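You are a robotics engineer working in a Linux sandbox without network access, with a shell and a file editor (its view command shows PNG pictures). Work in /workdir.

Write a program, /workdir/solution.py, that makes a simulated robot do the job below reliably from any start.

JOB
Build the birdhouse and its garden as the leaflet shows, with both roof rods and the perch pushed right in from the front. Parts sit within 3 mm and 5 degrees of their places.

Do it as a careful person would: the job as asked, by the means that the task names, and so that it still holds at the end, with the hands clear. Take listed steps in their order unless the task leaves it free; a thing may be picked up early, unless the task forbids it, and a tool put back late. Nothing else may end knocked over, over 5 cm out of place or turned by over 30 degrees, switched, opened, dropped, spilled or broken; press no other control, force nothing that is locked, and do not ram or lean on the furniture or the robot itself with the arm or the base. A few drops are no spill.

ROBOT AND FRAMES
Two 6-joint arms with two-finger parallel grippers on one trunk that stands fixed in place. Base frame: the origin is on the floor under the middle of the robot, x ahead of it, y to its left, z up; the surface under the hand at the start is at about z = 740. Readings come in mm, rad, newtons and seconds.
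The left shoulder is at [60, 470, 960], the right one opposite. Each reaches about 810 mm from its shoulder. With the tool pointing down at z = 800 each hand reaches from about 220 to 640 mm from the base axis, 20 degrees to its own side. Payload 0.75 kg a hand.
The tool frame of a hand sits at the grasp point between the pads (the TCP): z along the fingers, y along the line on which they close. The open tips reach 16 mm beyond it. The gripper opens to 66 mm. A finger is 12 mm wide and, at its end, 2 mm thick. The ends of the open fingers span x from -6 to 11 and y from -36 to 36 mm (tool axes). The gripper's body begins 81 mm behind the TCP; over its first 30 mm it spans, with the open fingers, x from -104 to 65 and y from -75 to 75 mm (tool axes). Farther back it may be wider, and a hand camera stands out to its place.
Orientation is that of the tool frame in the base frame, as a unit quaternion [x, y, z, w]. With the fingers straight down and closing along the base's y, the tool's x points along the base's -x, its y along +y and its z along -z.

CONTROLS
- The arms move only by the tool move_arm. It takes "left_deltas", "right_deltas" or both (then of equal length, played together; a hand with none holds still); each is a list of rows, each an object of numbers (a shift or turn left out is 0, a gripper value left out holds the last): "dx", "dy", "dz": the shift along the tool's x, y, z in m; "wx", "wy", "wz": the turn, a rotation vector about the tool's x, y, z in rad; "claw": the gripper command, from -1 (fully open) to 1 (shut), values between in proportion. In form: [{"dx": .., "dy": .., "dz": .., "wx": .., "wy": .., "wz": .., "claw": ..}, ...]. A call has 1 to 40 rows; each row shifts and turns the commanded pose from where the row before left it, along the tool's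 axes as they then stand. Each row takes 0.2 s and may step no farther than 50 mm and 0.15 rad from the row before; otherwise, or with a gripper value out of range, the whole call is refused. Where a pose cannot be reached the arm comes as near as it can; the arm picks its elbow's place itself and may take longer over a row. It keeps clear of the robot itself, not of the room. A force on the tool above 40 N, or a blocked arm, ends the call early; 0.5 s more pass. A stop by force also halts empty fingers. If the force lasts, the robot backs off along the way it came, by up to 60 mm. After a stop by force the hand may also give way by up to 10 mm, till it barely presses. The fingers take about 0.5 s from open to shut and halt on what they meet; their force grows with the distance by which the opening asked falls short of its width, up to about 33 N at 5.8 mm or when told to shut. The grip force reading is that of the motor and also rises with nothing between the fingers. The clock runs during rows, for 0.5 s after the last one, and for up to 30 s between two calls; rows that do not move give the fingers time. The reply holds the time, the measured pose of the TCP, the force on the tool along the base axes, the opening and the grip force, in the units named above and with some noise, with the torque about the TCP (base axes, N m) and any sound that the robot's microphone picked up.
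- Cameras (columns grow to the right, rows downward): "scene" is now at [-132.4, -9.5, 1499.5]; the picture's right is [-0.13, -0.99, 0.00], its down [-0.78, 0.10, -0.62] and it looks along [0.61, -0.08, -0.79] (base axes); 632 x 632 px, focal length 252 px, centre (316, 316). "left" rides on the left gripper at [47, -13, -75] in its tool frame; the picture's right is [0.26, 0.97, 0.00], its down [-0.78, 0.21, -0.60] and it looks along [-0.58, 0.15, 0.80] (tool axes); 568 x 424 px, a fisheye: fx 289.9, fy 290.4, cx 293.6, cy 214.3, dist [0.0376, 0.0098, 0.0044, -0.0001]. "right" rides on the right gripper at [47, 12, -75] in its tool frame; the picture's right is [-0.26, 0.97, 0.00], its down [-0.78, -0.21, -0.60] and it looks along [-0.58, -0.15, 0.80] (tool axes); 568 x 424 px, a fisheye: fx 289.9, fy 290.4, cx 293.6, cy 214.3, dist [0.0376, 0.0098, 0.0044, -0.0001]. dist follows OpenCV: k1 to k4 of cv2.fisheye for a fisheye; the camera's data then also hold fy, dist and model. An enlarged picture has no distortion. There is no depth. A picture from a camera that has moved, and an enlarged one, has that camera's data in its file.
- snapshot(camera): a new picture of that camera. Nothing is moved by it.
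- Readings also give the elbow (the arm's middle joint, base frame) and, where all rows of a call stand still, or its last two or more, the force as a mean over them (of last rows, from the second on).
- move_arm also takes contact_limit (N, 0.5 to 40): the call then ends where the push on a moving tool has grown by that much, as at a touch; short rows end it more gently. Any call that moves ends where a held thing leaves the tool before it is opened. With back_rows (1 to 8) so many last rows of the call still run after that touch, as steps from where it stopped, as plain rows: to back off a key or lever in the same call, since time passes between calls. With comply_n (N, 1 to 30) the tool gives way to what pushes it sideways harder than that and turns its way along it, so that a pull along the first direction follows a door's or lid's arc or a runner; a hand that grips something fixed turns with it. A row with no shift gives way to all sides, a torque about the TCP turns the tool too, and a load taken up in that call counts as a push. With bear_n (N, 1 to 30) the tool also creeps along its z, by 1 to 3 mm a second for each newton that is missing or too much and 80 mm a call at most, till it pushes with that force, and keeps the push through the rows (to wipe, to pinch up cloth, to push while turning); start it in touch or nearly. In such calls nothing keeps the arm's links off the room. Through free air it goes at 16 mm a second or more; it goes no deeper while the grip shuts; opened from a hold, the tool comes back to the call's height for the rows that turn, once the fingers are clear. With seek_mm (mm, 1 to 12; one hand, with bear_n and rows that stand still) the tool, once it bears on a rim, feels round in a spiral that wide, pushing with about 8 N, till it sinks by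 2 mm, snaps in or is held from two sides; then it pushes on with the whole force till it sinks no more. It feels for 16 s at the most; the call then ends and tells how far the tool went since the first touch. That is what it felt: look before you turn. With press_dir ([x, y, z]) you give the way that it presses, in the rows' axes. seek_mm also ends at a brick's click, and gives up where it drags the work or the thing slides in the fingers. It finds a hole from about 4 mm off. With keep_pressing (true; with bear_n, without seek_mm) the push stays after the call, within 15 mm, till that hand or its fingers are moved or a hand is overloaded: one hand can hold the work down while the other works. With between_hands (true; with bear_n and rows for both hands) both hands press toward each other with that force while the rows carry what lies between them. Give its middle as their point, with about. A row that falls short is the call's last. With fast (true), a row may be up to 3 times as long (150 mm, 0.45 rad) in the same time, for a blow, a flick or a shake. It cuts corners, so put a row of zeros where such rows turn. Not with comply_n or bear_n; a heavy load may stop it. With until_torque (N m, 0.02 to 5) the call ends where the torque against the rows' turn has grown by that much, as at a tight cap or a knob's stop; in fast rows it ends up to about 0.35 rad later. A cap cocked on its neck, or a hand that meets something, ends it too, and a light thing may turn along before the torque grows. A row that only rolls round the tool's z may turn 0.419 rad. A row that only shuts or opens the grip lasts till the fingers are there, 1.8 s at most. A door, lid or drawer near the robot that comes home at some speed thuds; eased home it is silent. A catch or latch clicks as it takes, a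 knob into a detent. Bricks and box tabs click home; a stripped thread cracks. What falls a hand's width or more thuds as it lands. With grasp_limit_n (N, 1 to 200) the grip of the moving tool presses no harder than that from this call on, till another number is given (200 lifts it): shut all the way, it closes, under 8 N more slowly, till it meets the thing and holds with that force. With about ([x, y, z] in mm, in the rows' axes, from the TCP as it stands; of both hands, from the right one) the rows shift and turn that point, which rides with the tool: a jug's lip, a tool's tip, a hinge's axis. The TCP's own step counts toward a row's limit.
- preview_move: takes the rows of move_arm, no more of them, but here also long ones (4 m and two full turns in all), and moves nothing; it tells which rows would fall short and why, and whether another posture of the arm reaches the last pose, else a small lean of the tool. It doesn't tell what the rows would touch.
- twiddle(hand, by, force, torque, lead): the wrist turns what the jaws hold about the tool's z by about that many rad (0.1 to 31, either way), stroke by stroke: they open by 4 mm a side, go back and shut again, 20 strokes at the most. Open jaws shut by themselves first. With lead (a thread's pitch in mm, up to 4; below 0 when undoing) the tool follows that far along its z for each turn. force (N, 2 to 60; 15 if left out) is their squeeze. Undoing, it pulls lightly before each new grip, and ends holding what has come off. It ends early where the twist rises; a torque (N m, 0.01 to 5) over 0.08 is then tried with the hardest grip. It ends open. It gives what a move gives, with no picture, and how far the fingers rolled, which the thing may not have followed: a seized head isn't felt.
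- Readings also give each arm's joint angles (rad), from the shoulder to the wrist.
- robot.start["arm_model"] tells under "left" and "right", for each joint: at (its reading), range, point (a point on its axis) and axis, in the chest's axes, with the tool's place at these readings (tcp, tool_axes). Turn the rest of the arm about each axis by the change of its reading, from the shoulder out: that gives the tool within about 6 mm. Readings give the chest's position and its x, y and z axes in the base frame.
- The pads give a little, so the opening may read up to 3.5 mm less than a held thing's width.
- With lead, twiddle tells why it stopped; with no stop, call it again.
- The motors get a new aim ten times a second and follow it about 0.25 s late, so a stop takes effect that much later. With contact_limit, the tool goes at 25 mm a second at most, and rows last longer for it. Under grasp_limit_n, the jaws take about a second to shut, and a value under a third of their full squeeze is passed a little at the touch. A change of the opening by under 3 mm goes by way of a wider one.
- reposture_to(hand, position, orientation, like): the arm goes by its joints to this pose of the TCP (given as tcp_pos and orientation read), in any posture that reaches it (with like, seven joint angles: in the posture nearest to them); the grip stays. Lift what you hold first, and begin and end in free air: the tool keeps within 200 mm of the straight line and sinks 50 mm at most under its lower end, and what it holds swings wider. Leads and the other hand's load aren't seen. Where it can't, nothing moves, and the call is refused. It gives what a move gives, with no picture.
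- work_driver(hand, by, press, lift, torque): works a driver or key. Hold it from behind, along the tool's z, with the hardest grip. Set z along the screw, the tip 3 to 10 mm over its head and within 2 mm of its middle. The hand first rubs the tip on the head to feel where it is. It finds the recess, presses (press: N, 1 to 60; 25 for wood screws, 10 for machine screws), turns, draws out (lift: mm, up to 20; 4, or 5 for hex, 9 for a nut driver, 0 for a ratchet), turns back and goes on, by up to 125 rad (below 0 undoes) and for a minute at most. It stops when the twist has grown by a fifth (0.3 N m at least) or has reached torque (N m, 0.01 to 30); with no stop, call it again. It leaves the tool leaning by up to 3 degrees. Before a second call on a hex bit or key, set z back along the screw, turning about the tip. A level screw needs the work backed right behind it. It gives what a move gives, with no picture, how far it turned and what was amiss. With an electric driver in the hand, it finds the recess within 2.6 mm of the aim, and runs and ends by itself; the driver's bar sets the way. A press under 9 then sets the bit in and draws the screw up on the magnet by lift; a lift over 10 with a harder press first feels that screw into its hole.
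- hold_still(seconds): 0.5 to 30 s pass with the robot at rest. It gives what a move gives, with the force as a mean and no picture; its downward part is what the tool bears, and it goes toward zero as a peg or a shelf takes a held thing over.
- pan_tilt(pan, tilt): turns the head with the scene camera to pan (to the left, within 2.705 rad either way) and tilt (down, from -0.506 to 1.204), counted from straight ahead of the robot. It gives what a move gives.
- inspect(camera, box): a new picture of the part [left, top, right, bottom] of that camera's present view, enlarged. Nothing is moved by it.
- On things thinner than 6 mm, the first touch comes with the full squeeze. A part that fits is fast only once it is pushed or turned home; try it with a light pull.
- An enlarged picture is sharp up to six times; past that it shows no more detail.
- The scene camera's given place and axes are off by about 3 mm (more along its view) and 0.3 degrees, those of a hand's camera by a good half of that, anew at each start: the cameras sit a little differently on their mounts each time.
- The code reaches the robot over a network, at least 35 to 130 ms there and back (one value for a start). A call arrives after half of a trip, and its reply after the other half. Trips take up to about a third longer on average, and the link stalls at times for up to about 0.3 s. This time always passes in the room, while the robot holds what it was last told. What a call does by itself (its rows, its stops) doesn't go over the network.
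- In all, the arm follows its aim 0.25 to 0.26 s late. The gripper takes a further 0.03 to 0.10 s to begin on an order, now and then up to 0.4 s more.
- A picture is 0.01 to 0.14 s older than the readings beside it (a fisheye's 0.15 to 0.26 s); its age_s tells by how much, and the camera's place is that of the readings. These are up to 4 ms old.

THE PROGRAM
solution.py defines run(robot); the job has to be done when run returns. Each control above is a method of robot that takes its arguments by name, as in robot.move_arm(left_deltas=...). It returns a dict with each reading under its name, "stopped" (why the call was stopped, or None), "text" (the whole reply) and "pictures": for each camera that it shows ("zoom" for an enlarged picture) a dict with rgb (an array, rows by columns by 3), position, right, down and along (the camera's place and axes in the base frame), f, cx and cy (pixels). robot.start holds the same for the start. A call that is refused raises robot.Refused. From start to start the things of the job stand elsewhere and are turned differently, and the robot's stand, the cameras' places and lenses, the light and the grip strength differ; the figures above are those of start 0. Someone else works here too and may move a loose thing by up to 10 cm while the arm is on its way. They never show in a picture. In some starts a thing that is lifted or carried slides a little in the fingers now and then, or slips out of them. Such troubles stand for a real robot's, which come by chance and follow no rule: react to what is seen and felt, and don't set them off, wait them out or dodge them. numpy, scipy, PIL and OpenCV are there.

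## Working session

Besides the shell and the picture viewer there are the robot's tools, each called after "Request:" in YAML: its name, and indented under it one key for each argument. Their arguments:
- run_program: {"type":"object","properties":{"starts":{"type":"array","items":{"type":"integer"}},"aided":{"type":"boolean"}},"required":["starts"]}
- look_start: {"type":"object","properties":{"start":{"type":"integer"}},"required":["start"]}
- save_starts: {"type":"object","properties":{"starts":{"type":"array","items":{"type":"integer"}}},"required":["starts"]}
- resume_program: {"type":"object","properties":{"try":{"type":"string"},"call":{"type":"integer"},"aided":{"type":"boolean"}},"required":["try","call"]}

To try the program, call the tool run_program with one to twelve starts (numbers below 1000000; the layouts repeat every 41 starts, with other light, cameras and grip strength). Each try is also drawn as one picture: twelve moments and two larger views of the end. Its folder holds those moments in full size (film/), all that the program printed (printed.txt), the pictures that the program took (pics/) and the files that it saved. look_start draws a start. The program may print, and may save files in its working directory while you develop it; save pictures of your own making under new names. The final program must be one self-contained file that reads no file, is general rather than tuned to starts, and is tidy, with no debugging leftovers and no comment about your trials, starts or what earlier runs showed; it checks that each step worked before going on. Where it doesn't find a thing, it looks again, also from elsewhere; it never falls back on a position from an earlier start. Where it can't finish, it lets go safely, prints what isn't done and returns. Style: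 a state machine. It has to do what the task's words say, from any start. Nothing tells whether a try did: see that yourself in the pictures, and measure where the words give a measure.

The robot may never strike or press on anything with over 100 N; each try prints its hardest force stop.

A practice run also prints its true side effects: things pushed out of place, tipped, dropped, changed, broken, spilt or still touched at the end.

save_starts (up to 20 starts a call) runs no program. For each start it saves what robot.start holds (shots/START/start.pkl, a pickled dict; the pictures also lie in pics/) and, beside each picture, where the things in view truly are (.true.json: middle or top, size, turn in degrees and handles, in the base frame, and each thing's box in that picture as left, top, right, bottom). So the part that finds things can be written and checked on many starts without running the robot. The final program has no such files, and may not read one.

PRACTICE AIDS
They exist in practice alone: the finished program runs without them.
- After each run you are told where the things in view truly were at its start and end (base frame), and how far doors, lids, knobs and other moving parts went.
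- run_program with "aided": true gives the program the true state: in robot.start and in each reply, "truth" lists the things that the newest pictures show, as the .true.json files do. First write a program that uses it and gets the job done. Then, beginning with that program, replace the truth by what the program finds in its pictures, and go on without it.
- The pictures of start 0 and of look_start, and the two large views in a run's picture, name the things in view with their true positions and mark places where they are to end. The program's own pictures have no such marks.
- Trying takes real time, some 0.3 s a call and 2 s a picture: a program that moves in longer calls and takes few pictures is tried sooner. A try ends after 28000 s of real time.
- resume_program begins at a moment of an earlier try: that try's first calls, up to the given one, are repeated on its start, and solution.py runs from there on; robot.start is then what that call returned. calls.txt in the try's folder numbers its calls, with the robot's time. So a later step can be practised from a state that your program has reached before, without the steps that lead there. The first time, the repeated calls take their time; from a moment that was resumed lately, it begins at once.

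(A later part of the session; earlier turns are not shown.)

View /workdir/v/a.png

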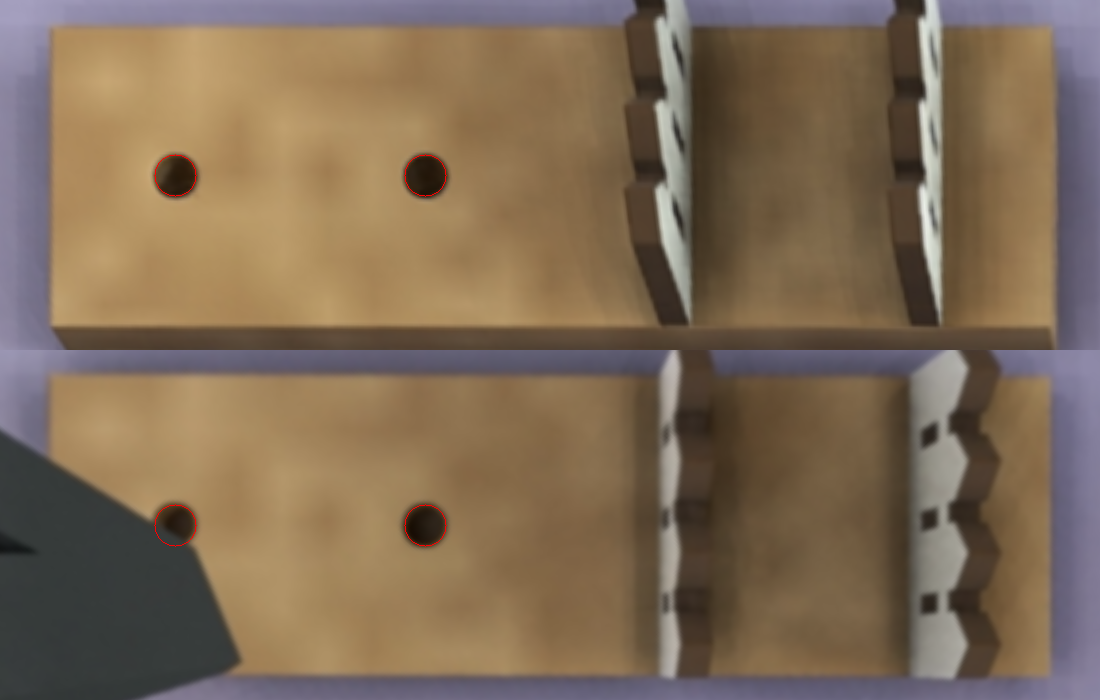

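```bash
cd /workdir && cat src/e_arm.py src/g_eyes.py src/h_hands.py
```

```text
# ---------------------------------------------------------------- the arms

UPPER_ARM, FOREARM, HAND = np.array([59.55, 0, 300]), 300.0, 199.7
JOINT_LOW = np.array([-2.2, -1.75, 0.36, -2.98, -1.77, -2.98])
JOINT_HIGH = np.array([2.2, 1.17, 2.85, 2.98, 1.95, 2.98])
SAG = np.array([0, 2.8, 2.3, 11, 6, 45]) / 1000
FRICTION = np.array([2.5, 3.2, 6.5, 2.2, 2.6, 2.0]) / 1000
LOAD_FRICTION = np.array([0, 1.6, 0, 0, 0, 0]) / 1000
LEAST_TURN = np.array([0.6, 0.6, 0.8, 1.5, 1.5, 2.0]) / 1000
WIDEST = 66.0
PAD = np.array([4.0, 0, 10])
# The spread of the joints' zeros, of their bending under load, and of the shoulder's and the camera's places.
TUNING_SPREAD = np.r_[[2.5 * DEG] * 6, 0.002, 0.002, 0.01, 0.01, [4] * 3, [0.25 * DEG] * 3, [1.8] * 3, [0.17 * DEG] * 3]
MODEL_DOUBT = doubt(0.8, 0.25)

SHAPES.update({
    "platform": Shape([block((110, 190), (-600, 600), (785, 818), ROBOT)], 20),
    "upper arm": Shape([block((-25, 25), (-52, 52), (0, 325), ROBOT), block((0, 85), (-52, 52), (275, 325), ROBOT)], 20),
    "forearm": Shape([block((-25, 25), (-52, 52), (-25, 90), ROBOT), block((-25, 25), (-32, 32), (90, 215), ROBOT)], 10),
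    "wrist": Shape([block((-22, 22), (-32, 32), (-90, 18), ROBOT)], 10),
    "palm": Shape([block((-36, 36), (-36, 36), (-212, -100), ROBOT), block((-30, 32), (-76, 76), (-102, -78), ROBOT),
                   block((30, 66), (-32, 32), (-112, -72), ROBOT), block((-106, -30), (-26, 26), (-155, -84), ROBOT)], 6),
    "finger": Shape([
        Solid(rectangle(2.5, 4.8, 19, 9.6), 0, 16.3, ROBOT, top=rectangle(4.4, 1.1, 11, 2.2)),
        Solid(rectangle(1.5, 11.5, 44, 20), -30, 0, ROBOT, top=rectangle(2.5, 4.8, 19, 9.6)),
        Solid(rectangle(1, 14, 58, 24), -47, -30, ROBOT, top=rectangle(1.5, 11.5, 44, 20)),
        Solid(rectangle(1, 14, 58, 24), -72, -47, ROBOT)], 3),
})


class Setback(Exception):
    """A step did not work out."""


def link_frames(joints):
    """Frames of the upper arm, forearm, wrist and tool, from the shoulder."""
    q = np.moveaxis(joints, -1, 0)
    upper = turn(Z, q[0]) @ turn(Y, q[1])
    fore = upper @ pose(UPPER_ARM) @ turn(Y, q[2])
    wrist = fore @ shift(z=FOREARM) @ turn(Z, q[3])
    return upper, fore, wrist, wrist @ turn(Y, q[4]) @ turn(Z, q[5]) @ shift(z=HAND)


def joint_loads(joints):
    """The torque of the arm's weight on each joint, in N m."""
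    upper, fore, wrist, tool = (frame[..., :3, :3] for frame in link_frames(joints))
    hand = 0.755 * tool @ Z
    lower = hand + 3.4 * fore @ Z
    whole = lower + 5.9 * upper @ unit(UPPER_ARM)
    pairs = [(0 * whole, whole), (upper @ Y, whole), (fore @ Y, lower), (fore @ Z, hand), (wrist @ Y, hand),
             (tool @ Z, -0.1 * tool @ X)]
    return np.stack([axis[..., 1] * lever[..., 0] - axis[..., 0] * lever[..., 1] for axis, lever in pairs], -1)


def joints_for(tool, flip):
    """Joint angles for tool poses seen from the shoulder; flip is the sign of the wrist's bend."""
    wrist = place_of(tool, -HAND * Z)
    length, kink = norm(UPPER_ARM), np.arctan2(UPPER_ARM[0], UPPER_ARM[2])
    bend = np.arccos(np.clip(((wrist ** 2).sum(-1) - length ** 2 - FOREARM ** 2) / (2 * length * FOREARM), -1, 1))
    lean = (np.arctan2(norm(wrist[..., :2]), wrist[..., 2])
            - np.arctan2(FOREARM * np.sin(bend), length + FOREARM * np.cos(bend)))
    waist = np.arctan2(wrist[..., 1], wrist[..., 0])
    rest = turn(Y, -lean - bend) @ turn(Z, -waist) @ tool
    return np.stack([waist, lean - kink, bend + kink, np.arctan2(flip * rest[..., 1, 2], flip * rest[..., 0, 2]),
                     flip * np.arccos(np.clip(rest[..., 2, 2], -1, 1)),
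                     np.arctan2(flip * rest[..., 2, 1], -flip * rest[..., 2, 0])], -1)


def within_limits(joints):
    return ((joints > JOINT_LOW) & (joints < JOINT_HIGH)).all(-1)


class Arm:
    """One arm: where its hand truly is, as learnt from its camera, and how to get it somewhere."""

    def __init__(self, robot, side):
        self.robot, self.side = robot, side
        self.sign = 1 if side == "left" else -1
        self.shoulder = shift(60, 470 * self.sign, 960)
        self.joint_signs = np.array([-self.sign, 1, 1, -self.sign, 1, -self.sign])
        self.tuning, self.tuning_root = np.zeros(len(TUNING_SPREAD)), np.diag(TUNING_SPREAD)
        self.sightings, self.leftovers = [], np.zeros((0, 6))
        self.hand = Body(side + " hand", SHAPES["palm"])
        self.limbs = [Body(name, SHAPES[name]) for name in ("upper arm", "forearm", "wrist")] + [self.hand]
        self.fingers = [Body("finger", SHAPES["finger"], self.hand) for _ in range(2)]
        self.held = self.other = None
        self.read(robot.start)
        picture = robot.start["pictures"][side]
        self.mount = inverse(self.reading) @ picture_pose(picture)
        self.camera = Camera(side, picture, self.hand, self.mount)
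        self.command = self.joints - SAG * joint_loads(self.joints)

    def read(self, reply):
        side = self.side
        self.reading = pose(reply[side + "_tcp_pos"], Rotation.from_quat(reply[side + "_orientation"]).as_matrix())
        self.gap = reply[side + "_finger_gap"]
        self.force = np.array(reply.get(side + "_mean force", reply[side + "_wrist_force"]))  #DBG
        self.refine(np.delete(reply[side + "_joint angles"], 2) * self.joint_signs)

    def refine(self, joints):
        """Sharpens the coarse joint readings by the reading of the tool's pose."""
        weights = np.r_[[5.0] * 3, [800] * 3]
        trials = joints + np.vstack([np.zeros(6), np.eye(6)]) * 5e-4
        errors = step_of(inverse(self.reading) @ self.shoulder @ link_frames(trials)[3]) * weights
        slopes = (errors[1:] - errors[0]).T
        self.joints = joints - 5e-4 * np.linalg.solve(slopes.T @ slopes + np.eye(6), slopes.T @ errors[0])
        self.place_links()

    def place_links(self):
        for limb, frame in zip(self.limbs, self.frames(self.joints)):
            limb.local = frame
        self.hand.local = self.hand.local @ self.trim(self.joints)
        for finger, frame in zip(self.fingers, finger_frames(self.gap)):
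            finger.local = frame

    @property
    def flip(self):
        return 1 if self.joints[4] >= 0 else -1

    def bending(self, joints, tuning):
        """What the true joint angles have over their readings."""
        bend = np.zeros(tuning.shape[:-1] + (6,))
        bend[..., 1:5] = tuning[..., 6:10]
        return tuning[..., :6] + bend * joint_loads(joints)

    def frames(self, joints, tuning=None):
        tuning = self.tuning if tuning is None else tuning
        shoulder = self.shoulder @ nudge(tuning[..., 10:16])
        return [shoulder @ frame for frame in link_frames(joints + self.bending(joints, tuning))]

    def trim(self, joints):
        """What the tuned model left unexplained in nearby postures."""
        postures = np.array([sighting[0] for sighting in self.sightings]).reshape(-1, 6)
        weights = (norm(joints[..., None, :] - postures) / 0.4 + 1e-3) ** -4
        return nudge(weights @ self.leftovers / (weights.sum(-1, keepdims=True) + 1))

    def tool(self, joints):
        return self.frames(joints)[3] @ self.trim(joints)

    def solve(self, poses, flip, rounds=2):
        """The joint readings at which the hand truly has these poses."""
        poses = inverse(self.shoulder @ nudge(self.tuning[10:16])) @ poses
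        joints = joints_for(poses, flip) - self.tuning[:6]
        for _ in range(rounds):
            joints = joints_for(poses @ inverse(self.trim(joints)), flip) - self.bending(joints, self.tuning)
        return joints

    def camera_errors(self, joints, seen):
        """How far the model's camera lies from where it was seen, and the slopes of that by the tuning."""
        trials = (self.tuning + np.vstack([0 * TUNING_SPREAD, np.diag(TUNING_SPREAD)]) / 100)[:, None]
        errors = step_of(self.camera.local @ inverse(seen) @ self.frames(joints, trials)[3] @ self.mount
                         @ nudge(trials[..., 16:]) @ inverse(self.camera.local))
        return errors[0], np.moveaxis(errors[1:] - errors[0], 0, -1) * 100 / TUNING_SPREAD

    def hand_doubt(self):
        root = self.camera_errors(self.joints[None], self.camera.pose)[1][0] @ self.tuning_root
        return root @ root.T + 2 * MODEL_DOUBT

    def learn(self):
        """Retunes the model after the hand's pose has been fitted to pictures."""
        self.sightings = [sighting for sighting in self.sightings if norm(sighting[0] - self.joints) > 0.2]
        self.sightings.append((self.joints, self.camera.pose,
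                               np.linalg.cholesky(np.linalg.inv(4 * self.hand.covariance + MODEL_DOUBT)).T))
        note("row", "sightings", (self.side, self.joints, self.camera.pose, self.hand.covariance, self.mount))  #DBG
        joints, seen, weights = (np.array(column) for column in zip(*self.sightings))
        for _ in range(3):
            errors, slopes = self.camera_errors(joints, seen)
            errors, slopes = weights @ errors[..., None], weights @ slopes
            trust = (1 + (errors ** 2).sum(1, keepdims=True) / 15) ** -0.5 if len(joints) > 4 else 1
            errors, slopes = (errors * trust).ravel(), (slopes * trust).reshape(-1, len(self.tuning))
            covariance = np.linalg.inv(slopes.T @ slopes + np.diag(TUNING_SPREAD ** -2))
            self.tuning = self.tuning - covariance @ (slopes.T @ errors + self.tuning / TUNING_SPREAD ** 2)
        self.tuning_root = np.linalg.cholesky((covariance + covariance.T) / 2)
        mount = self.mount @ nudge(self.tuning[16:])
        if self.held is not None:
            self.held.local = mount @ inverse(self.camera.local) @ self.held.local
        self.camera.local = mount
        self.leftovers = step_of(inverse(self.frames(joints)[3]) @ seen @ inverse(mount))
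        log("  learn", self.side, len(joints), "left over", self.leftovers[-1, :3], self.leftovers[-1, 3:] / DEG)  #DBG
        self.place_links()

    def play(self, steps, **options):
        """Sends rows of steps, each maybe with a gripper command, and reads both arms."""
        keys = ("dx", "dy", "dz", "wx", "wy", "wz", "claw")
        rows = [dict(zip(keys, map(float, (*step[:3] / 1000, *step[3:])))) for step in steps]
        reply = self.robot.move_arm(**{self.side + "_deltas": rows}, **options)
        note("clock", reply["clock"])  #DBG
        self.read(reply)
        self.other.read(reply)
        note("reply", reply)  #DBG
        if reply["stopped"]:
            self.command = self.joints - SAG * joint_loads(self.joints)
            raise Setback(f"the {self.side} arm was stopped: {reply['stopped']}")

    def grip(self, gap):
        self.play([np.r_[np.zeros(6), claw(gap)]] * 2)

    def follow(self, path, gain=0.8, gap=None, **options):
        """Goes through rows of joint readings, leading each joint by its sag and friction.

        The lead against friction is taken back at the end, so that the arm rests without creeping.
        The gain is the share of the final miss that later moves allow for.
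        """
        for rows in np.array_split(path, len(path) // 38 + 1):
            loads = joint_loads(rows)
            leads = np.clip(np.diff(rows, axis=0, prepend=self.joints[None]) / 1e-4, -1, 1)
            leads *= np.abs(rows - self.joints).max(0) > LEAST_TURN
            commands = rows - SAG * loads + leads * (FRICTION + LOAD_FRICTION * np.abs(loads))
            commands = np.vstack([self.command, commands, commands[-1], rows[-1] - SAG * loads[-1]])
            tools = link_frames(commands)[3]
            steps, self.command = step_of(inverse(tools[:-1]) @ tools[1:]), commands[-1]
            started = self.joints  #DBG
            self.play(steps if gap is None else np.c_[steps, np.full(len(steps), claw(gap))], **options)
            note("row", "moves", (self.side, started, rows, leads[-1], self.joints, gain, self.force, options))  #DBG
            if np.abs(self.joints - rows[-1]).max() > 0.6:
                self.reposture(rows[-1])
            else:
                self.command = self.command + gain * (self.joints - rows[-1])

    def reposture(self, joints):
        """Has the robot take up a posture that it did not keep to while following the tool's poses."""
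        command = joints - SAG * joint_loads(joints)
        goal = self.shoulder @ link_frames(command)[3]
        log("  REPOSTURE", self.joints, joints)  #DBG
        try:
            self.read(self.robot.reposture_to(
                hand=self.side, position=goal[:3, 3].tolist(), like=np.insert(command * self.joint_signs, 2, 0).tolist(),
                orientation=Rotation.from_matrix(goal[:3, :3]).as_quat().tolist()))
            self.command = command
        except self.robot.Refused as refusal:
            self.command = self.joints - SAG * joint_loads(self.joints)
            raise Setback(f"the {self.side} arm cannot change its posture: {refusal}") from refusal

    def paced(self, corners, speed):
        """Rows along joint-space corners that start and end gently; speed is in mm a row."""
        corners = np.vstack([self.joints, corners])
        dense = np.vstack([corners[:1]] + [np.linspace(a, b, 13)[1:] for a, b in zip(corners, corners[1:])])
        tools = link_frames(dense)[3]
        steps = step_of(inverse(tools[:-1]) @ tools[1:])
        effort = np.maximum.reduce([norm(steps[:, :3]), 290 * norm(steps[:, 3:]), 200 * np.abs(np.diff(dense, axis=0)).max(1)])
        progress = np.r_[0, np.cumsum(effort + 1e-9)]
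        ramp = 3 if speed > 20 else 2
        count = int(progress[-1] / speed) + ramp
        strides = np.minimum(np.minimum(np.arange(count) + 1, count - np.arange(count)), ramp)
        marks = np.cumsum(strides) / strides.sum() * progress[-1]
        return np.stack([np.interp(marks, progress, column) for column in dense.T], 1)

    def track(self, poses):
        """Joint readings along poses that go on from the present posture."""
        both = np.stack([self.solve(poses, 1), self.solve(poses, -1)], 1)
        path = [self.joints]
        for pair in both:
            path.append(pair[np.argmin(norm(pair - path[-1]))])
        path = np.array(path)
        if np.abs(np.diff(path, axis=0)).max() > 0.7 or ((path < JOINT_LOW - 0.05) | (path > JOINT_HIGH + 0.05))[1:].any():
            raise Setback(f"the {self.side} hand cannot get there in a straight line")
        return path[1:]

    def glide(self, *goals, speed=14, gain=0.7):
        """Takes the hand in straight lines through true poses; the robot plays yielding rows most exactly."""
        poses = np.concatenate([between(a, b, 8, 0.04) for a, b in zip((self.hand.pose, *goals), goals)])
        self.follow(self.paced(self.track(poses), speed), gain, comply_n=30)
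        log("  glide off by", place_of(self.hand.pose, PAD) - place_of(goals[-1], PAD), self.force, self.gap)  #DBG

    def settle(self, goal, tolerance, tries=3):
        """Glides to a pose till the pads are within the tolerance of their place."""
        for _ in range(tries):
            if norm(place_of(goal, PAD) - place_of(self.hand.pose, PAD)) > tolerance:
                self.glide(goal, speed=7, gain=0.5)

    def press(self, goal, way, speed, gain=0.5):
        """A glide that may be held up along one direction; only its miss across that is allowed for later."""
        self.glide(goal, speed=speed, gain=0)
        level = pose(way * (way @ (self.hand.pose - goal)[:3, 3])) @ goal
        self.command = self.command + gain * (self.joints - self.track(level[None])[0])


def claw(gap):
    return 1 - 2 * min(gap, WIDEST) / WIDEST


def finger_frames(gap):
    return [turn(Z, angle) @ shift(y=gap / 2) for angle in (0, np.pi)]
# ---------------------------------------------------------------- looking

BASES = ["floor", *STOCK]


def outline(*bodies):
    return np.vstack([carry(body.pose, body.shape.corners) for body in bodies])


def agreement(things):
    """The share of these things' edges that the last fit found."""
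    return sum(thing.seen * thing.match for thing in things) / (sum(thing.seen for thing in things) + 3)


class Eyes:
    """Keeps the world's model in step with what the three cameras show."""

    def __init__(self, robot, world, arms):
        self.robot, self.world, self.arms = robot, world, arms
        picture = robot.start["pictures"]["scene"]
        self.scene = Camera("scene", picture, None, picture_pose(picture))

    def view(self, camera, points, margin=12):
        reply = self.robot.inspect(camera=camera.name, box=camera.box(points, margin))
        return View(reply["pictures"]["zoom"], camera)

    def overview(self):
        return self.view(self.scene, [(x, y, TABLE_Z) for x in (230, 800) for y in (-470, 560)])

    def play_of(self, thing):
        """How far a thing may have moved since it was last seen."""
        if thing.name in BASES:
            return flat_doubt(2, 1)
        if thing.parent is None:
            return doubt((3, 3, 1), 5, thing.shape.middle)
        if thing.parent.name in BASES:
            return doubt(1, (2.5, 1, 0.7))
        to_thing = adjoint(inverse(thing.local))
        return to_thing @ doubt((2, 1, 2), (1.5, 4, 1.5), PAD) @ to_thing.T

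    def look(self, parts, points, arms=(), margin=12):
        """Fits the parts, the bases and the arms' hands to new pictures of these points.

        Tells whether the parts, and the bases that show well, are about where they were thought to be.
        """
        world = self.world
        views = [self.view(self.scene, points, margin + 25)] + [self.view(arm.camera, points, margin) for arm in arms]
        bases = [world[name] for name in BASES if world[name].known]
        things = bases + [part for part in parts if part not in bases]
        doubts = {base: self.play_of(base) for base in bases}
        doubts.update({arm.hand: arm.hand_doubt() for arm in arms})
        doubts.update({thing: self.play_of(thing) for thing in things})
        before = {body: body.local for body in doubts}
        for widen in (1, 3, 7):
            fit(world, views, things, {body: covariance * widen ** 2 for body, covariance in doubts.items()})
            if all(thing.match > 0.5 or thing.seen < (60 if thing in bases else 12) for thing in things):
                for arm in arms:
                    arm.learn()
                return True
            for body, local in before.items():
                body.local = local
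        return False

    def stances(self, body):
        """The poses, but for place and heading, in which a thing may rest on its own."""
        shape = body.shape
        if body.name in BASES + ["leaflet"]:
            return shift(z=[TABLE_Z - max(shape.low[2], -FLOOR_THICKNESS) * (body.name == "floor")])
        if "tulip" in body.name:
            turns = [np.eye(4), np.eye(4), turn(X, 84 * DEG)]
        elif shape in (SHAPES["rod"], SHAPES["perch"]):
            turns = [np.eye(4)]
        else:
            turns = [turn(X, np.pi / 2), turn(X, -np.pi / 2)]
        return np.array([shift(z=TABLE_Z + level - carry(frame, shape.edge_points)[:, 2].min()) @ frame
                         for frame in turns for level in (0, 0, 10, 18)])

    def plausible(self, body, poses):
        """Which poses have the thing on the table in front of the leaflet, and not up in the air."""
        world = self.world
        middles = place_of(poses, body.shape.middle)
        if body.name == "leaflet":
            return (np.abs(heading(poses)) < 0.3) & (poses[:, 0, 3] > 560) & (poses[:, 0, 3] < 800)
        lowest = carry(poses, body.shape.outline_points(10))[..., 2].min(1)
        borne = lowest < TABLE_Z + 4
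        for base in (world[name] for name in BASES if world[name].known and world[name] is not body):
            borne |= np.abs(base.shape.distance(carry(inverse(base.pose), np.c_[middles[:, :2], lowest]))) < 9
        return borne & (middles[:, :2] > WORK_LOW).all(1) & (middles[:, :2] < (world.far_edge, WORK_HIGH[1])).all(1)

    def find(self, body, view):
        """Seeks a thing anywhere in a view by its colours, then tries the best places by its edges in close-ups."""
        world, before = self.world, (body.parent, body.local)
        body.parent, body.local = None, np.eye(4)
        things, fixed = world.group(body), body.name in BASES + ["leaflet"]
        search = Search(world, view, body, things)
        guesses = search.guesses(self.stances(body), 20000 if body.name == "leaflet" else 4000)
        guesses = guesses[self.plausible(body, guesses)][:2500]
        leads = search.best(guesses, flat_doubt(body.shape.radius / 10, 10), 6) if len(guesses) else []
        log("find", body.name, [(int(a), round(float(c), 2), f[:3, 3].round().tolist(), int(heading(f) / DEG)) for a, c, f in leads])  #DBG
        frames = [frame for gain, share, frame in leads if gain > 0.6 * leads[0][0] and share > 0.25]
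        if frames and body.name == "floor":
            frames.insert(1, frames[0] @ turn(Z, np.pi))
        nominal = {thing: thing.local for thing in things}
        best, close_up, aim = (0.55, None), None, np.zeros(3)
        for frame in frames:
            for thing, local in {**nominal, body: frame}.items():
                thing.local = local
            if norm(body.middle - aim) > 30:
                if best[1] is not None:
                    continue
                close_up, aim = self.view(view.camera, outline(*things), 25), body.middle
            doubts = {thing: self.play_of(thing) for thing in things}
            doubts[body] = flat_doubt(body.shape.radius / 25, 3) if fixed else doubt((4, 4, 1), 8, body.shape.middle)
            fit(world, [close_up], things, doubts)
            if agreement(things) > best[0]:
                best = (agreement(things), close_up, {thing: thing.local for thing in things})
        for thing, local in (nominal if best[1] is None else best[2]).items():
            thing.local = local
        if best[1] is None:
            body.parent, body.local = before
        else:  #DBG
            log("found", body.name, body.middle, heading(body.pose) / DEG, best[0])  #DBG
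        return best[1]

    def survey(self):
        """Finds the table's edges, the floor and the holders, and levels the scene camera on them."""
        world, view = self.world, self.overview()
        if self.find(world["leaflet"], view):
            world.far_edge = world["leaflet"].pose[0, 3] + 30
        close_ups = [self.find(world[name], view) for name in BASES]
        if not all(close_ups):
            raise Setback("the floor or a holder is not to be seen")
        things = [thing for thing in world.known() if thing.name != "leaflet"]
        to_camera = adjoint(inverse(self.scene.pose) @ pose(world["floor"].middle))
        doubts = {self.scene: to_camera @ doubt((0, 0, 4), (0.3, 0.3, 0)) @ to_camera.T}
        fit(world, close_ups, things, {**doubts, **{thing: self.play_of(thing) for thing in things}})
        strips = np.array([[(x, y, TABLE_Z) for y in range(-300, 400, 20)] for x in range(200, 420, 4)])
        cloth = view.likeness(view.pixels(carry(inverse(self.scene.pose), strips)), CLOTH).mean(1) > 0.35
        world.near_edge = strips[np.argmax(cloth), 0, 0]
        log("table", world.near_edge, world.far_edge)  #DBG
        for thing in world.things.values():
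            if not thing.known and thing.name != "leaflet":
                self.find(thing, view)
# ---------------------------------------------------------------- handling

class Bench:
    """The two arms and their eyes: the skills that the job is made of."""

    def __init__(self, robot):
        self.world = World()
        self.arms = left, right = Arm(robot, "left"), Arm(robot, "right")
        left.other, right.other = right, left
        self.world.links = [Body("platform", SHAPES["platform"], None, np.eye(4)),
                            *left.limbs, *left.fingers, *right.limbs, *right.fingers]
        self.eyes = Eyes(robot, self.world, self.arms)
        self.floor = self.world["floor"]

    def travel(self, arm, joints, speed=36):
        if np.abs(joints - arm.joints).max() > 0.02:
            arm.follow(arm.paced(route(self.world, arm, joints, arm.gap), speed))

    def stand_aside(self, arm):
        """Draws an arm in and swings it out of the scene camera's view of the table."""
        self.travel(arm, np.array([0.45 * arm.sign, -0.45, 1.95, 0, 1.45, 0]))

    def watch(self, arm):
        """Sets an idle arm aside with its camera on the house."""
        self.travel(arm, vantage(self.world, arm, place_of(self.floor.pose, (0, 10, 60)), 400, 1.8 * arm.sign, 0.5))

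    def calibrate(self, arm):
        """Looks at the things on an arm's side in several postures, from high up at first."""
        names = ("wall holder", "floor", "garden holder") if arm.sign > 0 else ("roof holder", "floor", "rod rest")
        for name, distance, elevation, roll in ((1, 400, 1.0, 0), (0, 380, 1.1, 0.8), (2, 290, 1.4, -1.5), (1, 280, 1.1, 2.2)):
            things = self.world.group(self.world[names[name]])
            target = outline(*things).mean(0)
            toward = arm.shoulder[:3, 3] - target
            self.travel(arm, vantage(self.world, arm, target, distance, np.arctan2(toward[1], toward[0]), elevation, roll))
            self.eyes.look(things, outline(*things), [arm], 40)

    def take(self, arm, part, grip, flip):
        """Looks at a part from close by, grips it and lifts it clear."""
        _, width, opening, _ = HANDLING[part.shape]
        self.travel(arm, arm.solve(part.pose @ grip @ shift(z=-STANDOFF), flip))
        if not self.eyes.look([part], outline(*part.chain()), [arm]):
            raise Setback(f"the {part.name} is not where it was")
        tool = part.pose @ grip
        arm.grip(opening)
        arm.glide(tool @ shift(z=-22))
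        arm.glide(tool)
        arm.settle(tool, [PAD], 0.9, 3)
        arm.grip(0)
        log("gripped", part.name, arm.gap)  #DBG
        if not width - 4 < arm.gap < width + 2:
            raise Setback(f"the fingers missed the {part.name}")
        part.attach(arm.hand)
        arm.held = part
        arm.glide(shift(z=14) @ arm.hand.pose, speed=6, free=False)
        arm.glide(shift(z=LIFT - 14) @ arm.hand.pose)

    def let_go(self, arm, base):
        """Opens the fingers a little and draws them back."""
        part, arm.held = arm.held, None
        part.attach(base)
        arm.grip(arm.gap + 7)
        arm.glide(arm.hand.pose @ shift(z=-30), free=False)
```

```bash
cd /workdir && cat src/f_plan.py; cat tools/dbg.py
```

```text
# ---------------------------------------------------------------- planning

PAD = np.array([4.0, 0, 10])
PROBES = {}


def probes(shape):
    """Points that stand for a shape's surface in tests of clearance."""
    if shape not in PROBES:
        PROBES[shape] = np.vstack([shape.outline_points(np.clip(shape.radius / 11, 4, 20)), shape.skin()[0][::2]])
    return PROBES[shape]


def clearance(shape, frames, obstacles, table=True):
    """For each pose of a shape, its distance from the obstacles and the table; 25 mm at most."""
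    result = np.full(len(frames), 25.0)
    middles = place_of(frames, shape.middle)
    low = middles[:, 2] < TABLE_Z + shape.radius + 25
    if table and low.any():
        result[low] = np.minimum(carry(frames[low], probes(shape))[..., 2].min(1) - TABLE_Z, 25)
    for body in obstacles:
        back = inverse(body.pose)
        beyond = np.abs(carry(back, middles) - body.shape.middle) - (body.shape.high - body.shape.low) / 2
        near = norm(np.maximum(beyond, 0)) < shape.radius + 20
        if near.any():
            result[near] = np.minimum(result[near], body.shape.distance(carry(back @ frames[near], probes(shape))).min(1))
    return result


def room(world, arm, joints, gap, touched=(), load=None):
    """The room to spare around an arm in each posture. The fingers may meet the touched things.

    The load is a thing in the hand with its pose there.
    """
    things = [thing for thing in world.known() if thing is not arm.held and (load is None or thing is not load[0])]
    things += [link for link in world.links if link not in arm.limbs + arm.fingers]
    _, fore, wrist, tool = arm.frames(joints)
    tool = tool @ arm.trim(joints)
    spare = [clearance(SHAPES["forearm"], fore, things) - 10, clearance(SHAPES["wrist"], wrist, things) - 8,
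             clearance(SHAPES["palm"], tool, things) - 4]
    things = [thing for thing in things if thing not in touched]
    spare += [clearance(SHAPES["finger"], tool @ frame, things) for frame in finger_frames(gap)]
    if load is not None:
        spare.append(clearance(load[0].shape, tool @ load[1], things))
    return np.min(spare, 0)


def strain(joints):
    """How awkward sequences of postures (.. x n x 6) are for fine work; infinite where they can't be held."""
    margin = np.minimum(joints - JOINT_LOW, JOINT_HIGH - joints)
    bend = np.abs(joints[..., 4])
    cost = (6 * np.maximum(0.25 - margin, 0).sum(-1) + 2 * np.maximum(1.0 - joints[..., 2], 0)
            + 8 * np.maximum(0.55 - bend, 0))
    broken = np.abs(np.diff(joints, axis=-2)).max((-1, -2), initial=0) > 1.2
    return np.where((margin < 0).any((-1, -2)) | (bend < 0.2).any(-1) | broken, np.inf, cost.max(-1))


def easiest(arm, poses):
    """For sequences of tool poses (m x n), the joints and strain with the better bend of the wrist."""
    joints = np.stack([arm.solve(poses, flip, 0) for flip in (1, -1)])
    costs = strain(joints) + np.array([[0], [0.7]])
    better = np.argmin(costs, 0), np.arange(len(poses))
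    return joints[better], costs[better]


def route(world, arm, goal, gap, margin=18):
    """Corners in joint space that take an arm and its load to the goal posture clear of everything."""
    load = None if arm.held is None else (arm.held, arm.held.local)

    def raised(joints, height):
        frame = link_frames(joints)[3]
        wrist = place_of(frame, -HAND * Z)
        lifted = wrist + height * Z
        lifted[:2] *= min(1, np.sqrt(max(max(norm(wrist), 560) ** 2 - lifted[2] ** 2, 1)) / norm(lifted[:2]))
        result = joints_for(pose(lifted - wrist) @ frame, np.sign(joints[4]))
        if np.abs(result - joints)[3:].max() > 1 or not within_limits(result):
            result[3:] = joints[3:]
        return np.clip(result, JOINT_LOW, JOINT_HIGH) if height else joints

    ends = np.array([arm.joints, goal])
    spare_at_ends, places = room(world, arm, ends, gap, load=load), link_frames(ends)[3][:, :3, 3]
    options = []
    for first, second in ((0, 0), (40, 40), (90, 40), (40, 90), (110, 110), (170, 110), (110, 170), (190, 190), (270, 270)):
        corners = np.array([arm.joints, raised(arm.joints, first / 2), raised(arm.joints, first),
                            raised(goal, second), raised(goal, second / 2), goal])
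        path = np.vstack([np.linspace(a, b, int(np.abs((b - a) * (40, 40, 40, 16, 20, 10)).max()) + 2)[1:]
                          for a, b in zip(corners, corners[1:])])
        away = norm(link_frames(path)[3][:, None, :3, 3] - places)
        wanted = np.minimum((spare_at_ends - 1.5 + 0.1 * np.maximum(away - 30, 0)).min(1), min(margin, 14))
        shortfall = (wanted - room(world, arm, path, gap, load=load)).max()
        if shortfall <= 0:
            return corners[1:]
        options.append((shortfall, corners[1:]))
    shortfall, corners = min(options, key=lambda option: option[0])
    log("  route short by", shortfall, spare_at_ends)  #DBG
    if shortfall > 9:
        raise Setback(f"the {arm.side} arm has no clear way")
    return corners


def board_grips(spots):
    """Tool poses on a board and their costs, from rows of (x, z, least tilt, most tilt, best tilt, cost)."""
    poses, costs = [], []
    for x, z, least, most, best, cost in spots:
        for side, tilt, roll in itertools.product((1, -1), np.arange(least, most + 1, 7.5), (0, np.pi)):
            poses.append(shift(side * x, 0, z) @ turn(Y, np.pi + side * tilt * DEG) @ turn(Z, roll) @ pose(-PAD))
            costs.append(cost + ((tilt - best) / 45) ** 2)
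    return np.array(poses), np.array(costs)


def round_grips(spots, frame, sink):
    """The same around a turned part, from rows of (place on its axis, least, most and best tilt, cost).

    The fingertips reach no more than `sink` beyond the axis.
    """
    poses, costs = [], []
    for z, least, most, best, cost in spots:
        for around, tilt, roll in itertools.product(np.arange(24) * 15 * DEG, range(least, most + 1, 15), (0, np.pi)):
            beyond = 6 * np.sin(tilt * DEG) + 5 * abs(np.cos(tilt * DEG))
            poses.append(frame @ turn(Z, around) @ shift(min(sink - beyond, 0), 0, z) @ turn(Y, tilt * DEG)
                         @ turn(Z, roll) @ pose(-PAD))
            costs.append(cost + ((tilt - best) / 45) ** 2)
    return np.array(poses), np.array(costs)


HALF_TURN = turn(Z, np.array([0, np.pi]))
GABLE_GRIPS = board_grips([(0, 114, 0, 60, 0, 0), (36, 92, -30, 75, 20, 3)])
TULIP_GRIPS = round_grips([(37, 105, 180, 150, 0)], np.eye(4), 8)
# For each shape: its grips, its width at them, the fingers' opening for it, and the turns that leave it the same.
HANDLING = {
    SHAPES["plain gable"]: (GABLE_GRIPS, 6, 22, HALF_TURN),
    SHAPES["entrance gable"]: (GABLE_GRIPS, 6, 26, HALF_TURN[:1]),
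    SHAPES["wall"]: (board_grips([(0, 81, 0, 60, 0, 0), (12, 82, -45, 45, 0, 0.3), (22, 83, -45, 45, 0, 0.8)]), 6, 22, HALF_TURN),
    SHAPES["ridge"]: (board_grips([(0, 29, 0, 60, 0, 0), (13, 36, -60, 60, 0, 0.7)]), 6, 22, HALF_TURN),
    SHAPES["roof"]: (board_grips([(59, z, 45, 90, 70, abs(z) / 60) for z in (0, 12, 24, 34)]), 6, 22,
                     np.concatenate([HALF_TURN, HALF_TURN @ turn(X, np.pi)])),
    SHAPES["rod"]: (round_grips([(-9, 15, 90, 45, 0)], LYING, 6), 14, 28, turn(Y, np.arange(24) * 15 * DEG)),
    SHAPES["perch"]: (round_grips([(-33, 15, 75, 35, 0.3), (-19, 15, 90, 35, 0)], LYING, 3.5), 13, 24,
                      turn(Y, np.arange(24) * 15 * DEG)),
    SHAPES["fence"]: (board_grips([(0, 23, 0, 60, 0, 0), (8, 24, -60, 60, 0, 0.3), (23, 24, -45, 45, 0, 1.2)]), 6, 22, HALF_TURN),
    SHAPES["pink tulip"]: (TULIP_GRIPS, 22, 40, turn(Z, np.arange(24) * 15 * DEG)),
    SHAPES["yellow tulip"]: (TULIP_GRIPS, 22, 40, turn(Z, np.arange(24) * 15 * DEG)),
}


class Seat:
    """A part's place on a base, the way out of it, and how far along that way the part first meets it."""

    def __init__(self, part, local, out, depth, base="floor"):
        self.part, self.local, self.out, self.depth, self.base = part, local, np.asarray(out, float), depth, base

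    def stages(self):
        """The motions, in the base's frame, from the seat to the stages of the way in."""
        return pose(np.outer([self.depth + 25, self.depth, 0], self.out))


class WallSeat(Seat):
    """A wall only just fits between the gables: it comes down askew inside the house and is then squared."""

    def __init__(self, part, side):
        super().__init__(part, shift(52 * side, HOUSE_Y) @ turn(Z, np.pi / 2), Z, 8.5)
        self.side = side

    def stages(self):
        askew = shift(x=-22 * self.side) @ about(self.local[:3, 3], turn(Z, 25 * DEG))
        return np.array([shift(z=125) @ askew, shift(z=60) @ askew, shift(z=14) @ askew, shift(-22 * self.side, 0, 14),
                         shift(z=self.depth), np.eye(4)])


def roof_seat(part, side):
    frame = shift(y=HOUSE_Y) @ slope(side)
    return Seat(part, frame @ pose(3 * Z, np.c_[Y, Z, X]), frame[:3, 2], 20)


def rod_seat(part, side):
    return Seat(part, shift(y=HOUSE_Y - 65) @ slope(side) @ shift(z=EYE_HEIGHT), -Y, 128)


# The leaflet's steps in their order.
SEATS = [Seat("plain gable", shift(y=BACK_Y), Z, 8.5), Seat("entrance gable", shift(y=FRONT_Y), Z, 8.5),
         WallSeat("first wall", 1), WallSeat("second wall", -1),
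         Seat("ridge", shift(0, HOUSE_Y, 107.7) @ turn(Z, np.pi / 2), Z, 27),
         roof_seat("first roof panel", -1), roof_seat("second roof panel", 1),
         rod_seat("first rod", -1), rod_seat("second rod", 1),
         Seat("perch", shift(0, FRONT_Y - 9, 44), -Y, 16),
         Seat("first fence", shift(48, -93), Z, 8.5), Seat("second fence", shift(-48, -93), Z, 8.5),
         Seat("pink tulip", shift(-60, -58), Z, 8), Seat("yellow tulip", shift(60, -58), Z, 8)]
STANDOFF, LIFT = 50.0, 28.0


def pick_poses(tools):
    """The tool's stages around grips: standing off, half way, gripping and lifted."""
    return np.stack([tools @ shift(z=-STANDOFF), tools @ shift(z=-STANDOFF / 2), tools, shift(z=LIFT) @ tools], -3)


def place_poses(world, seat, holds):
    """The tool's stages on the way into a seat and back from it, for tool poses in the seat's frame."""
    poses = world[seat.base].pose @ seat.stages() @ seat.local @ holds[:, None]
    return np.concatenate([poses, poses[:, -1:] @ shift(z=-30)], 1)


def tightness(spare):
    return np.inf if spare < 0.3 else 2 * max(1 - spare / 6, 0)


def place_tightness(world, arm, seat, joints):
    part = world[seat.part]
    return tightness(room(world, arm, joints, HANDLING[part.shape][1] + 4, [part]).min())


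def plan_transfer(world, arms, seat, avoid=()):
    """The cheapest (cost, arm, grip, flip) that both picks a part where it is and brings it into its seat."""
    part = world[seat.part]
    (grips, grip_costs), width, opening, twins = HANDLING[part.shape]
    holds = (twins @ grips[:, None]).reshape(-1, 4, 4)
    _, first, hold_index = np.unique(np.round(holds, 2) + 0.0, axis=0, return_index=True, return_inverse=True)
    holds, hold_index = holds[first], hold_index.reshape(len(grips), len(twins))
    best = (np.inf, None, None, None)
    for arm in arms:
        picks, places = pick_poses(part.pose @ grips), place_poses(world, seat, holds)
        (pick_joints, pick_costs), (place_joints, place_costs) = easiest(arm, picks), easiest(arm, places)
        pick_costs = pick_costs + grip_costs
        for side, grip in avoid:
            pick_costs += (side == arm.side) * 2 * np.exp(-norm(step_of(inverse(grip) @ grips)[:, 3:]) / 0.3)
        picks_checked, places_checked = set(), set()
        for _ in range(700):
            totals = pick_costs[:, None] + place_costs[hold_index]
            pick, twin = np.unravel_index(np.argmin(totals), totals.shape)
            place = hold_index[pick, twin]
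            if totals[pick, twin] >= best[0]:
                break
            if pick not in picks_checked:
                picks_checked.add(pick)
                joints = arm.solve(picks[pick], np.sign(pick_joints[pick, 0, 4]), 1)
                pick_costs[pick] += tightness(room(world, arm, joints, opening, [part]).min())
            elif place not in places_checked:
                places_checked.add(place)
                joints = arm.solve(places[place], np.sign(place_joints[place, 0, 4]), 1)
                place_costs[place] += place_tightness(world, arm, seat, joints)
            else:
                best = (totals[pick, twin], arm, grips[pick], np.sign(pick_joints[pick, 0, 4]))
                note("plan", seat.part, arm.side, pick_costs[pick], place_costs[place], picks[pick, 2], places[place, -2], pick_joints[pick, 2], place_joints[place, -2], len(picks_checked), len(places_checked))  #DBG
    return best


def plan_placing(world, arm, seat):
    """For the part as it is held, the best turn that leaves it the same and the wrist's bend to go with it."""
    twins = HANDLING[arm.held.shape][3]
    poses = place_poses(world, seat, twins @ inverse(arm.held.local))
    joints, costs = easiest(arm, poses)
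    flips = np.sign(joints[:, 0, 4])
    for twin in np.nonzero(np.isfinite(costs))[0]:
        spare = room(world, arm, arm.solve(poses[twin], flips[twin]), arm.gap + 3).min()
        costs[twin] += tightness(spare + 2)
    if not np.isfinite(costs.min()):
        raise Setback(f"the {seat.part} cannot go in as it is held")
    return twins[np.argmin(costs)], flips[np.argmin(costs)]


def vantage(world, arm, target, distance, azimuth, elevation, roll=0.0, spare=14):
    """The posture that has a hand's camera look at a point from about this far and this direction."""
    changes = np.array(list(itertools.product(np.arange(-3, 4) * 0.3, np.arange(-2, 4) * 0.2, np.arange(-3, 4) * 0.4, (0, 0.25, 0.6))))
    around, up = azimuth + changes[:, 0], np.clip(elevation + changes[:, 1], 0.15, 1.5)
    out = np.c_[np.cos(around) * np.cos(up), np.sin(around) * np.cos(up), np.sin(up)]
    eyes = pose(target + out * distance * (1 + changes[:, 3:]), axes(-out, -Z)) @ turn(Z, roll + changes[:, 2])
    tools = eyes @ inverse(pose(arm.camera.local[:3, 3], axes((-0.3, 0.08 * arm.sign, 0.95), X)))
    joints = arm.solve(tools, 1, 1)
    costs = strain(joints[:, None]) + (changes ** 2 * (2, 4, 1, 4)).sum(1)
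    for index in np.array_split(np.argsort(costs)[:min(np.isfinite(costs).sum(), 200)], 10):
        clear = room(world, arm, joints[index], WIDEST) >= spare if len(index) else np.zeros(0, bool)
        if clear.any():
            return joints[index[np.argmax(clear)]]
    raise Setback(f"the {arm.side} hand cannot get a view")
import os,pickle,time,numpy as np,cv2,io
S=dict(n=0,dir='dbg',dump=True,echo=False,t0=time.time(),last=None,draw=True,clock=0.0)
np.set_printoptions(precision=2,suppress=True,linewidth=200)
def fmt(a):
    if isinstance(a,(float,np.floating)): return '%.2f'%a
    return str(a)
def log(*a):
    s='[%4.0f %4.0f] '%(time.time()-S['t0'],S['clock'])+' '.join(fmt(x) for x in a)
    if S['echo']: print(s)
    else:
        with open('log.txt','a') as f: f.write(s+'\n')
class P(pickle.Pickler):
    def persistent_id(s,o):
        import sol
        if isinstance(o,sol.Shape):
            for k,v in sol.SHAPES.items():
                if v is o: return k
    def reducer_override(s,o):
        import sol
        if isinstance(o,sol.View):
            return mkview,(cv2.imencode('.jpg',o.raw,[cv2.IMWRITE_JPEG_QUALITY,97,cv2.IMWRITE_JPEG_SAMPLING_FACTOR,cv2.IMWRITE_JPEG_SAMPLING_FACTOR_444])[1],o.focal,o.centre,o.camera)
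        if isinstance(o,sol.Camera): o.lens={k:v for k,v in o.lens.items() if k!='rgb'}
        return NotImplemented
def mkview(j,f,c,cam):
    import sol
    return sol.View(dict(rgb=cv2.imdecode(j,1),f=f,cx=c[0]+.5,cy=c[1]+.5),cam)
class U(pickle.Unpickler):
    def persistent_load(s,k):
        import sol
        return sol.SHAPES[k]
def load(f): return U(open(f,'rb')).load()
def save(f,o):
    with open(f,'wb') as h: P(h).dump(o)
def overlay(views,edges,support):
    ims=[];k=0
    for v,e in zip(views,edges):
        im=v.raw.copy()
        for p,n,s in zip(e.pixels,e.normals,support[k:k+len(e.pixels)]):
            t=n[::-1]*(1,-1)*1.2
            cv2.line(im,tuple(np.round((p-t)*16).astype(int)),tuple(np.round((p+t)*16).astype(int)),(0,0,255) if s>0.25 else (255,0,255) if s>0.08 else (255,0,0),1,cv2.LINE_AA,4)
        k+=len(e.pixels); ims.append(cv2.resize(im,(568,568),interpolation=cv2.INTER_AREA) if im.shape[:2]!=(568,568) else im)
    return np.hstack(ims)
def note(what,*a):
    import sol
    os.makedirs(S['dir'],exist_ok=True)
    if what=='fit':
        S['n']+=1;S['t']=time.process_time();S['before']={b:b.local for b in a[3]}
        if S['dump']: save('%s/%03d.pkl'%(S['dir'],S['n']),a)
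    elif what=='fitted':
        world,views,things,doubts,edges,support,state,blocks=a
        mv=[]
        for b,bl in zip(doubts,blocks):
            d=sol.step_of(sol.inverse(S['before'][b])@b.local)
            if sol.norm(state[bl])>1.5 or sol.norm(d[:3])>1: mv.append('%s %.1fmm %.1fd (%.1fs)'%(b.name,sol.norm(d[:3]),sol.norm(d[3:])/sol.DEG,sol.norm(state[bl])))
        log('  fit %d %.1fs'%(S['n'],time.process_time()-S['t']),' '.join('%s %d/%d%%'%(t.name,t.seen,t.match*100) for t in things if t.seen>0),'| moved',', '.join(mv))
        if S['draw']:
            im=overlay(views,edges,support);cv2.putText(im,str(S['n']),(4,16),0,0.6,(255,255,0),2);S['last']=im
            if S['dump']: cv2.imwrite('%s/%03d.jpg'%(S['dir'],S['n']),im[...,::-1],[cv2.IMWRITE_JPEG_QUALITY,90])
    elif what=='save': save('%s/%s.pkl'%(S['dir'],a[0]),a[1])
    elif what=='row':
        with open('%s/%s.rows'%(S['dir'],a[0]),'ab') as f: pickle.dump(a[1],f)
    elif what=='clock': S['clock']=a[0]
def rows(f):
    out=[]
    with open(f,'rb') as h:
        while True:
            try: out.append(pickle.load(h))
            except EOFError: return out
def wire(W,v,scale=1.0):
    import sol
    n=(v.size*scale).astype(int)
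    u=np.stack(np.meshgrid(np.arange(n[0]),np.arange(n[1])),-1).reshape(-1,2)
    d,k=W.cast(v.camera.pose[:3,3],v.rays((u+1.0)/scale-.5));k=k.reshape(n[::-1]);d=np.minimum(d.reshape(n[::-1]),3000)
    im=cv2.resize(v.raw,tuple(n),interpolation=cv2.INTER_CUBIC)
    e=(k!=np.roll(k,1,0))|(k!=np.roll(k,1,1))|(cv2.Laplacian(d,-1)>d/v.focal/scale*0.7)
    im[e]=(im[e]*0.4+np.array((0,0,150))).astype(np.uint8);return im
_note=note
def note(what,*a):
    if what=='reply':
        for l in a[0]['text'].split('\n'):
            if l.strip() and not l.startswith(('left_','right_','clock','chest','head pan','left joints','right joints')): log('  SAYS',l[:300])
    else: _note(what,*a)
_note2=note
def note(what,*a):
    if what=='plan':
        S['plan']='%s %s pick %.1f place %.1f zpick %s xz %.1f zplace %s xz %.1f q %s %s checks %d %d'%(a[0],a[1],a[2],a[3],a[4][:3,2],a[4][2,0],a[5][:3,2],a[5][2,0],a[6],a[7],a[8],a[9])
        if not S['echo']: log('  plan',S['plan'])
    else: _note2(what,*a)
```

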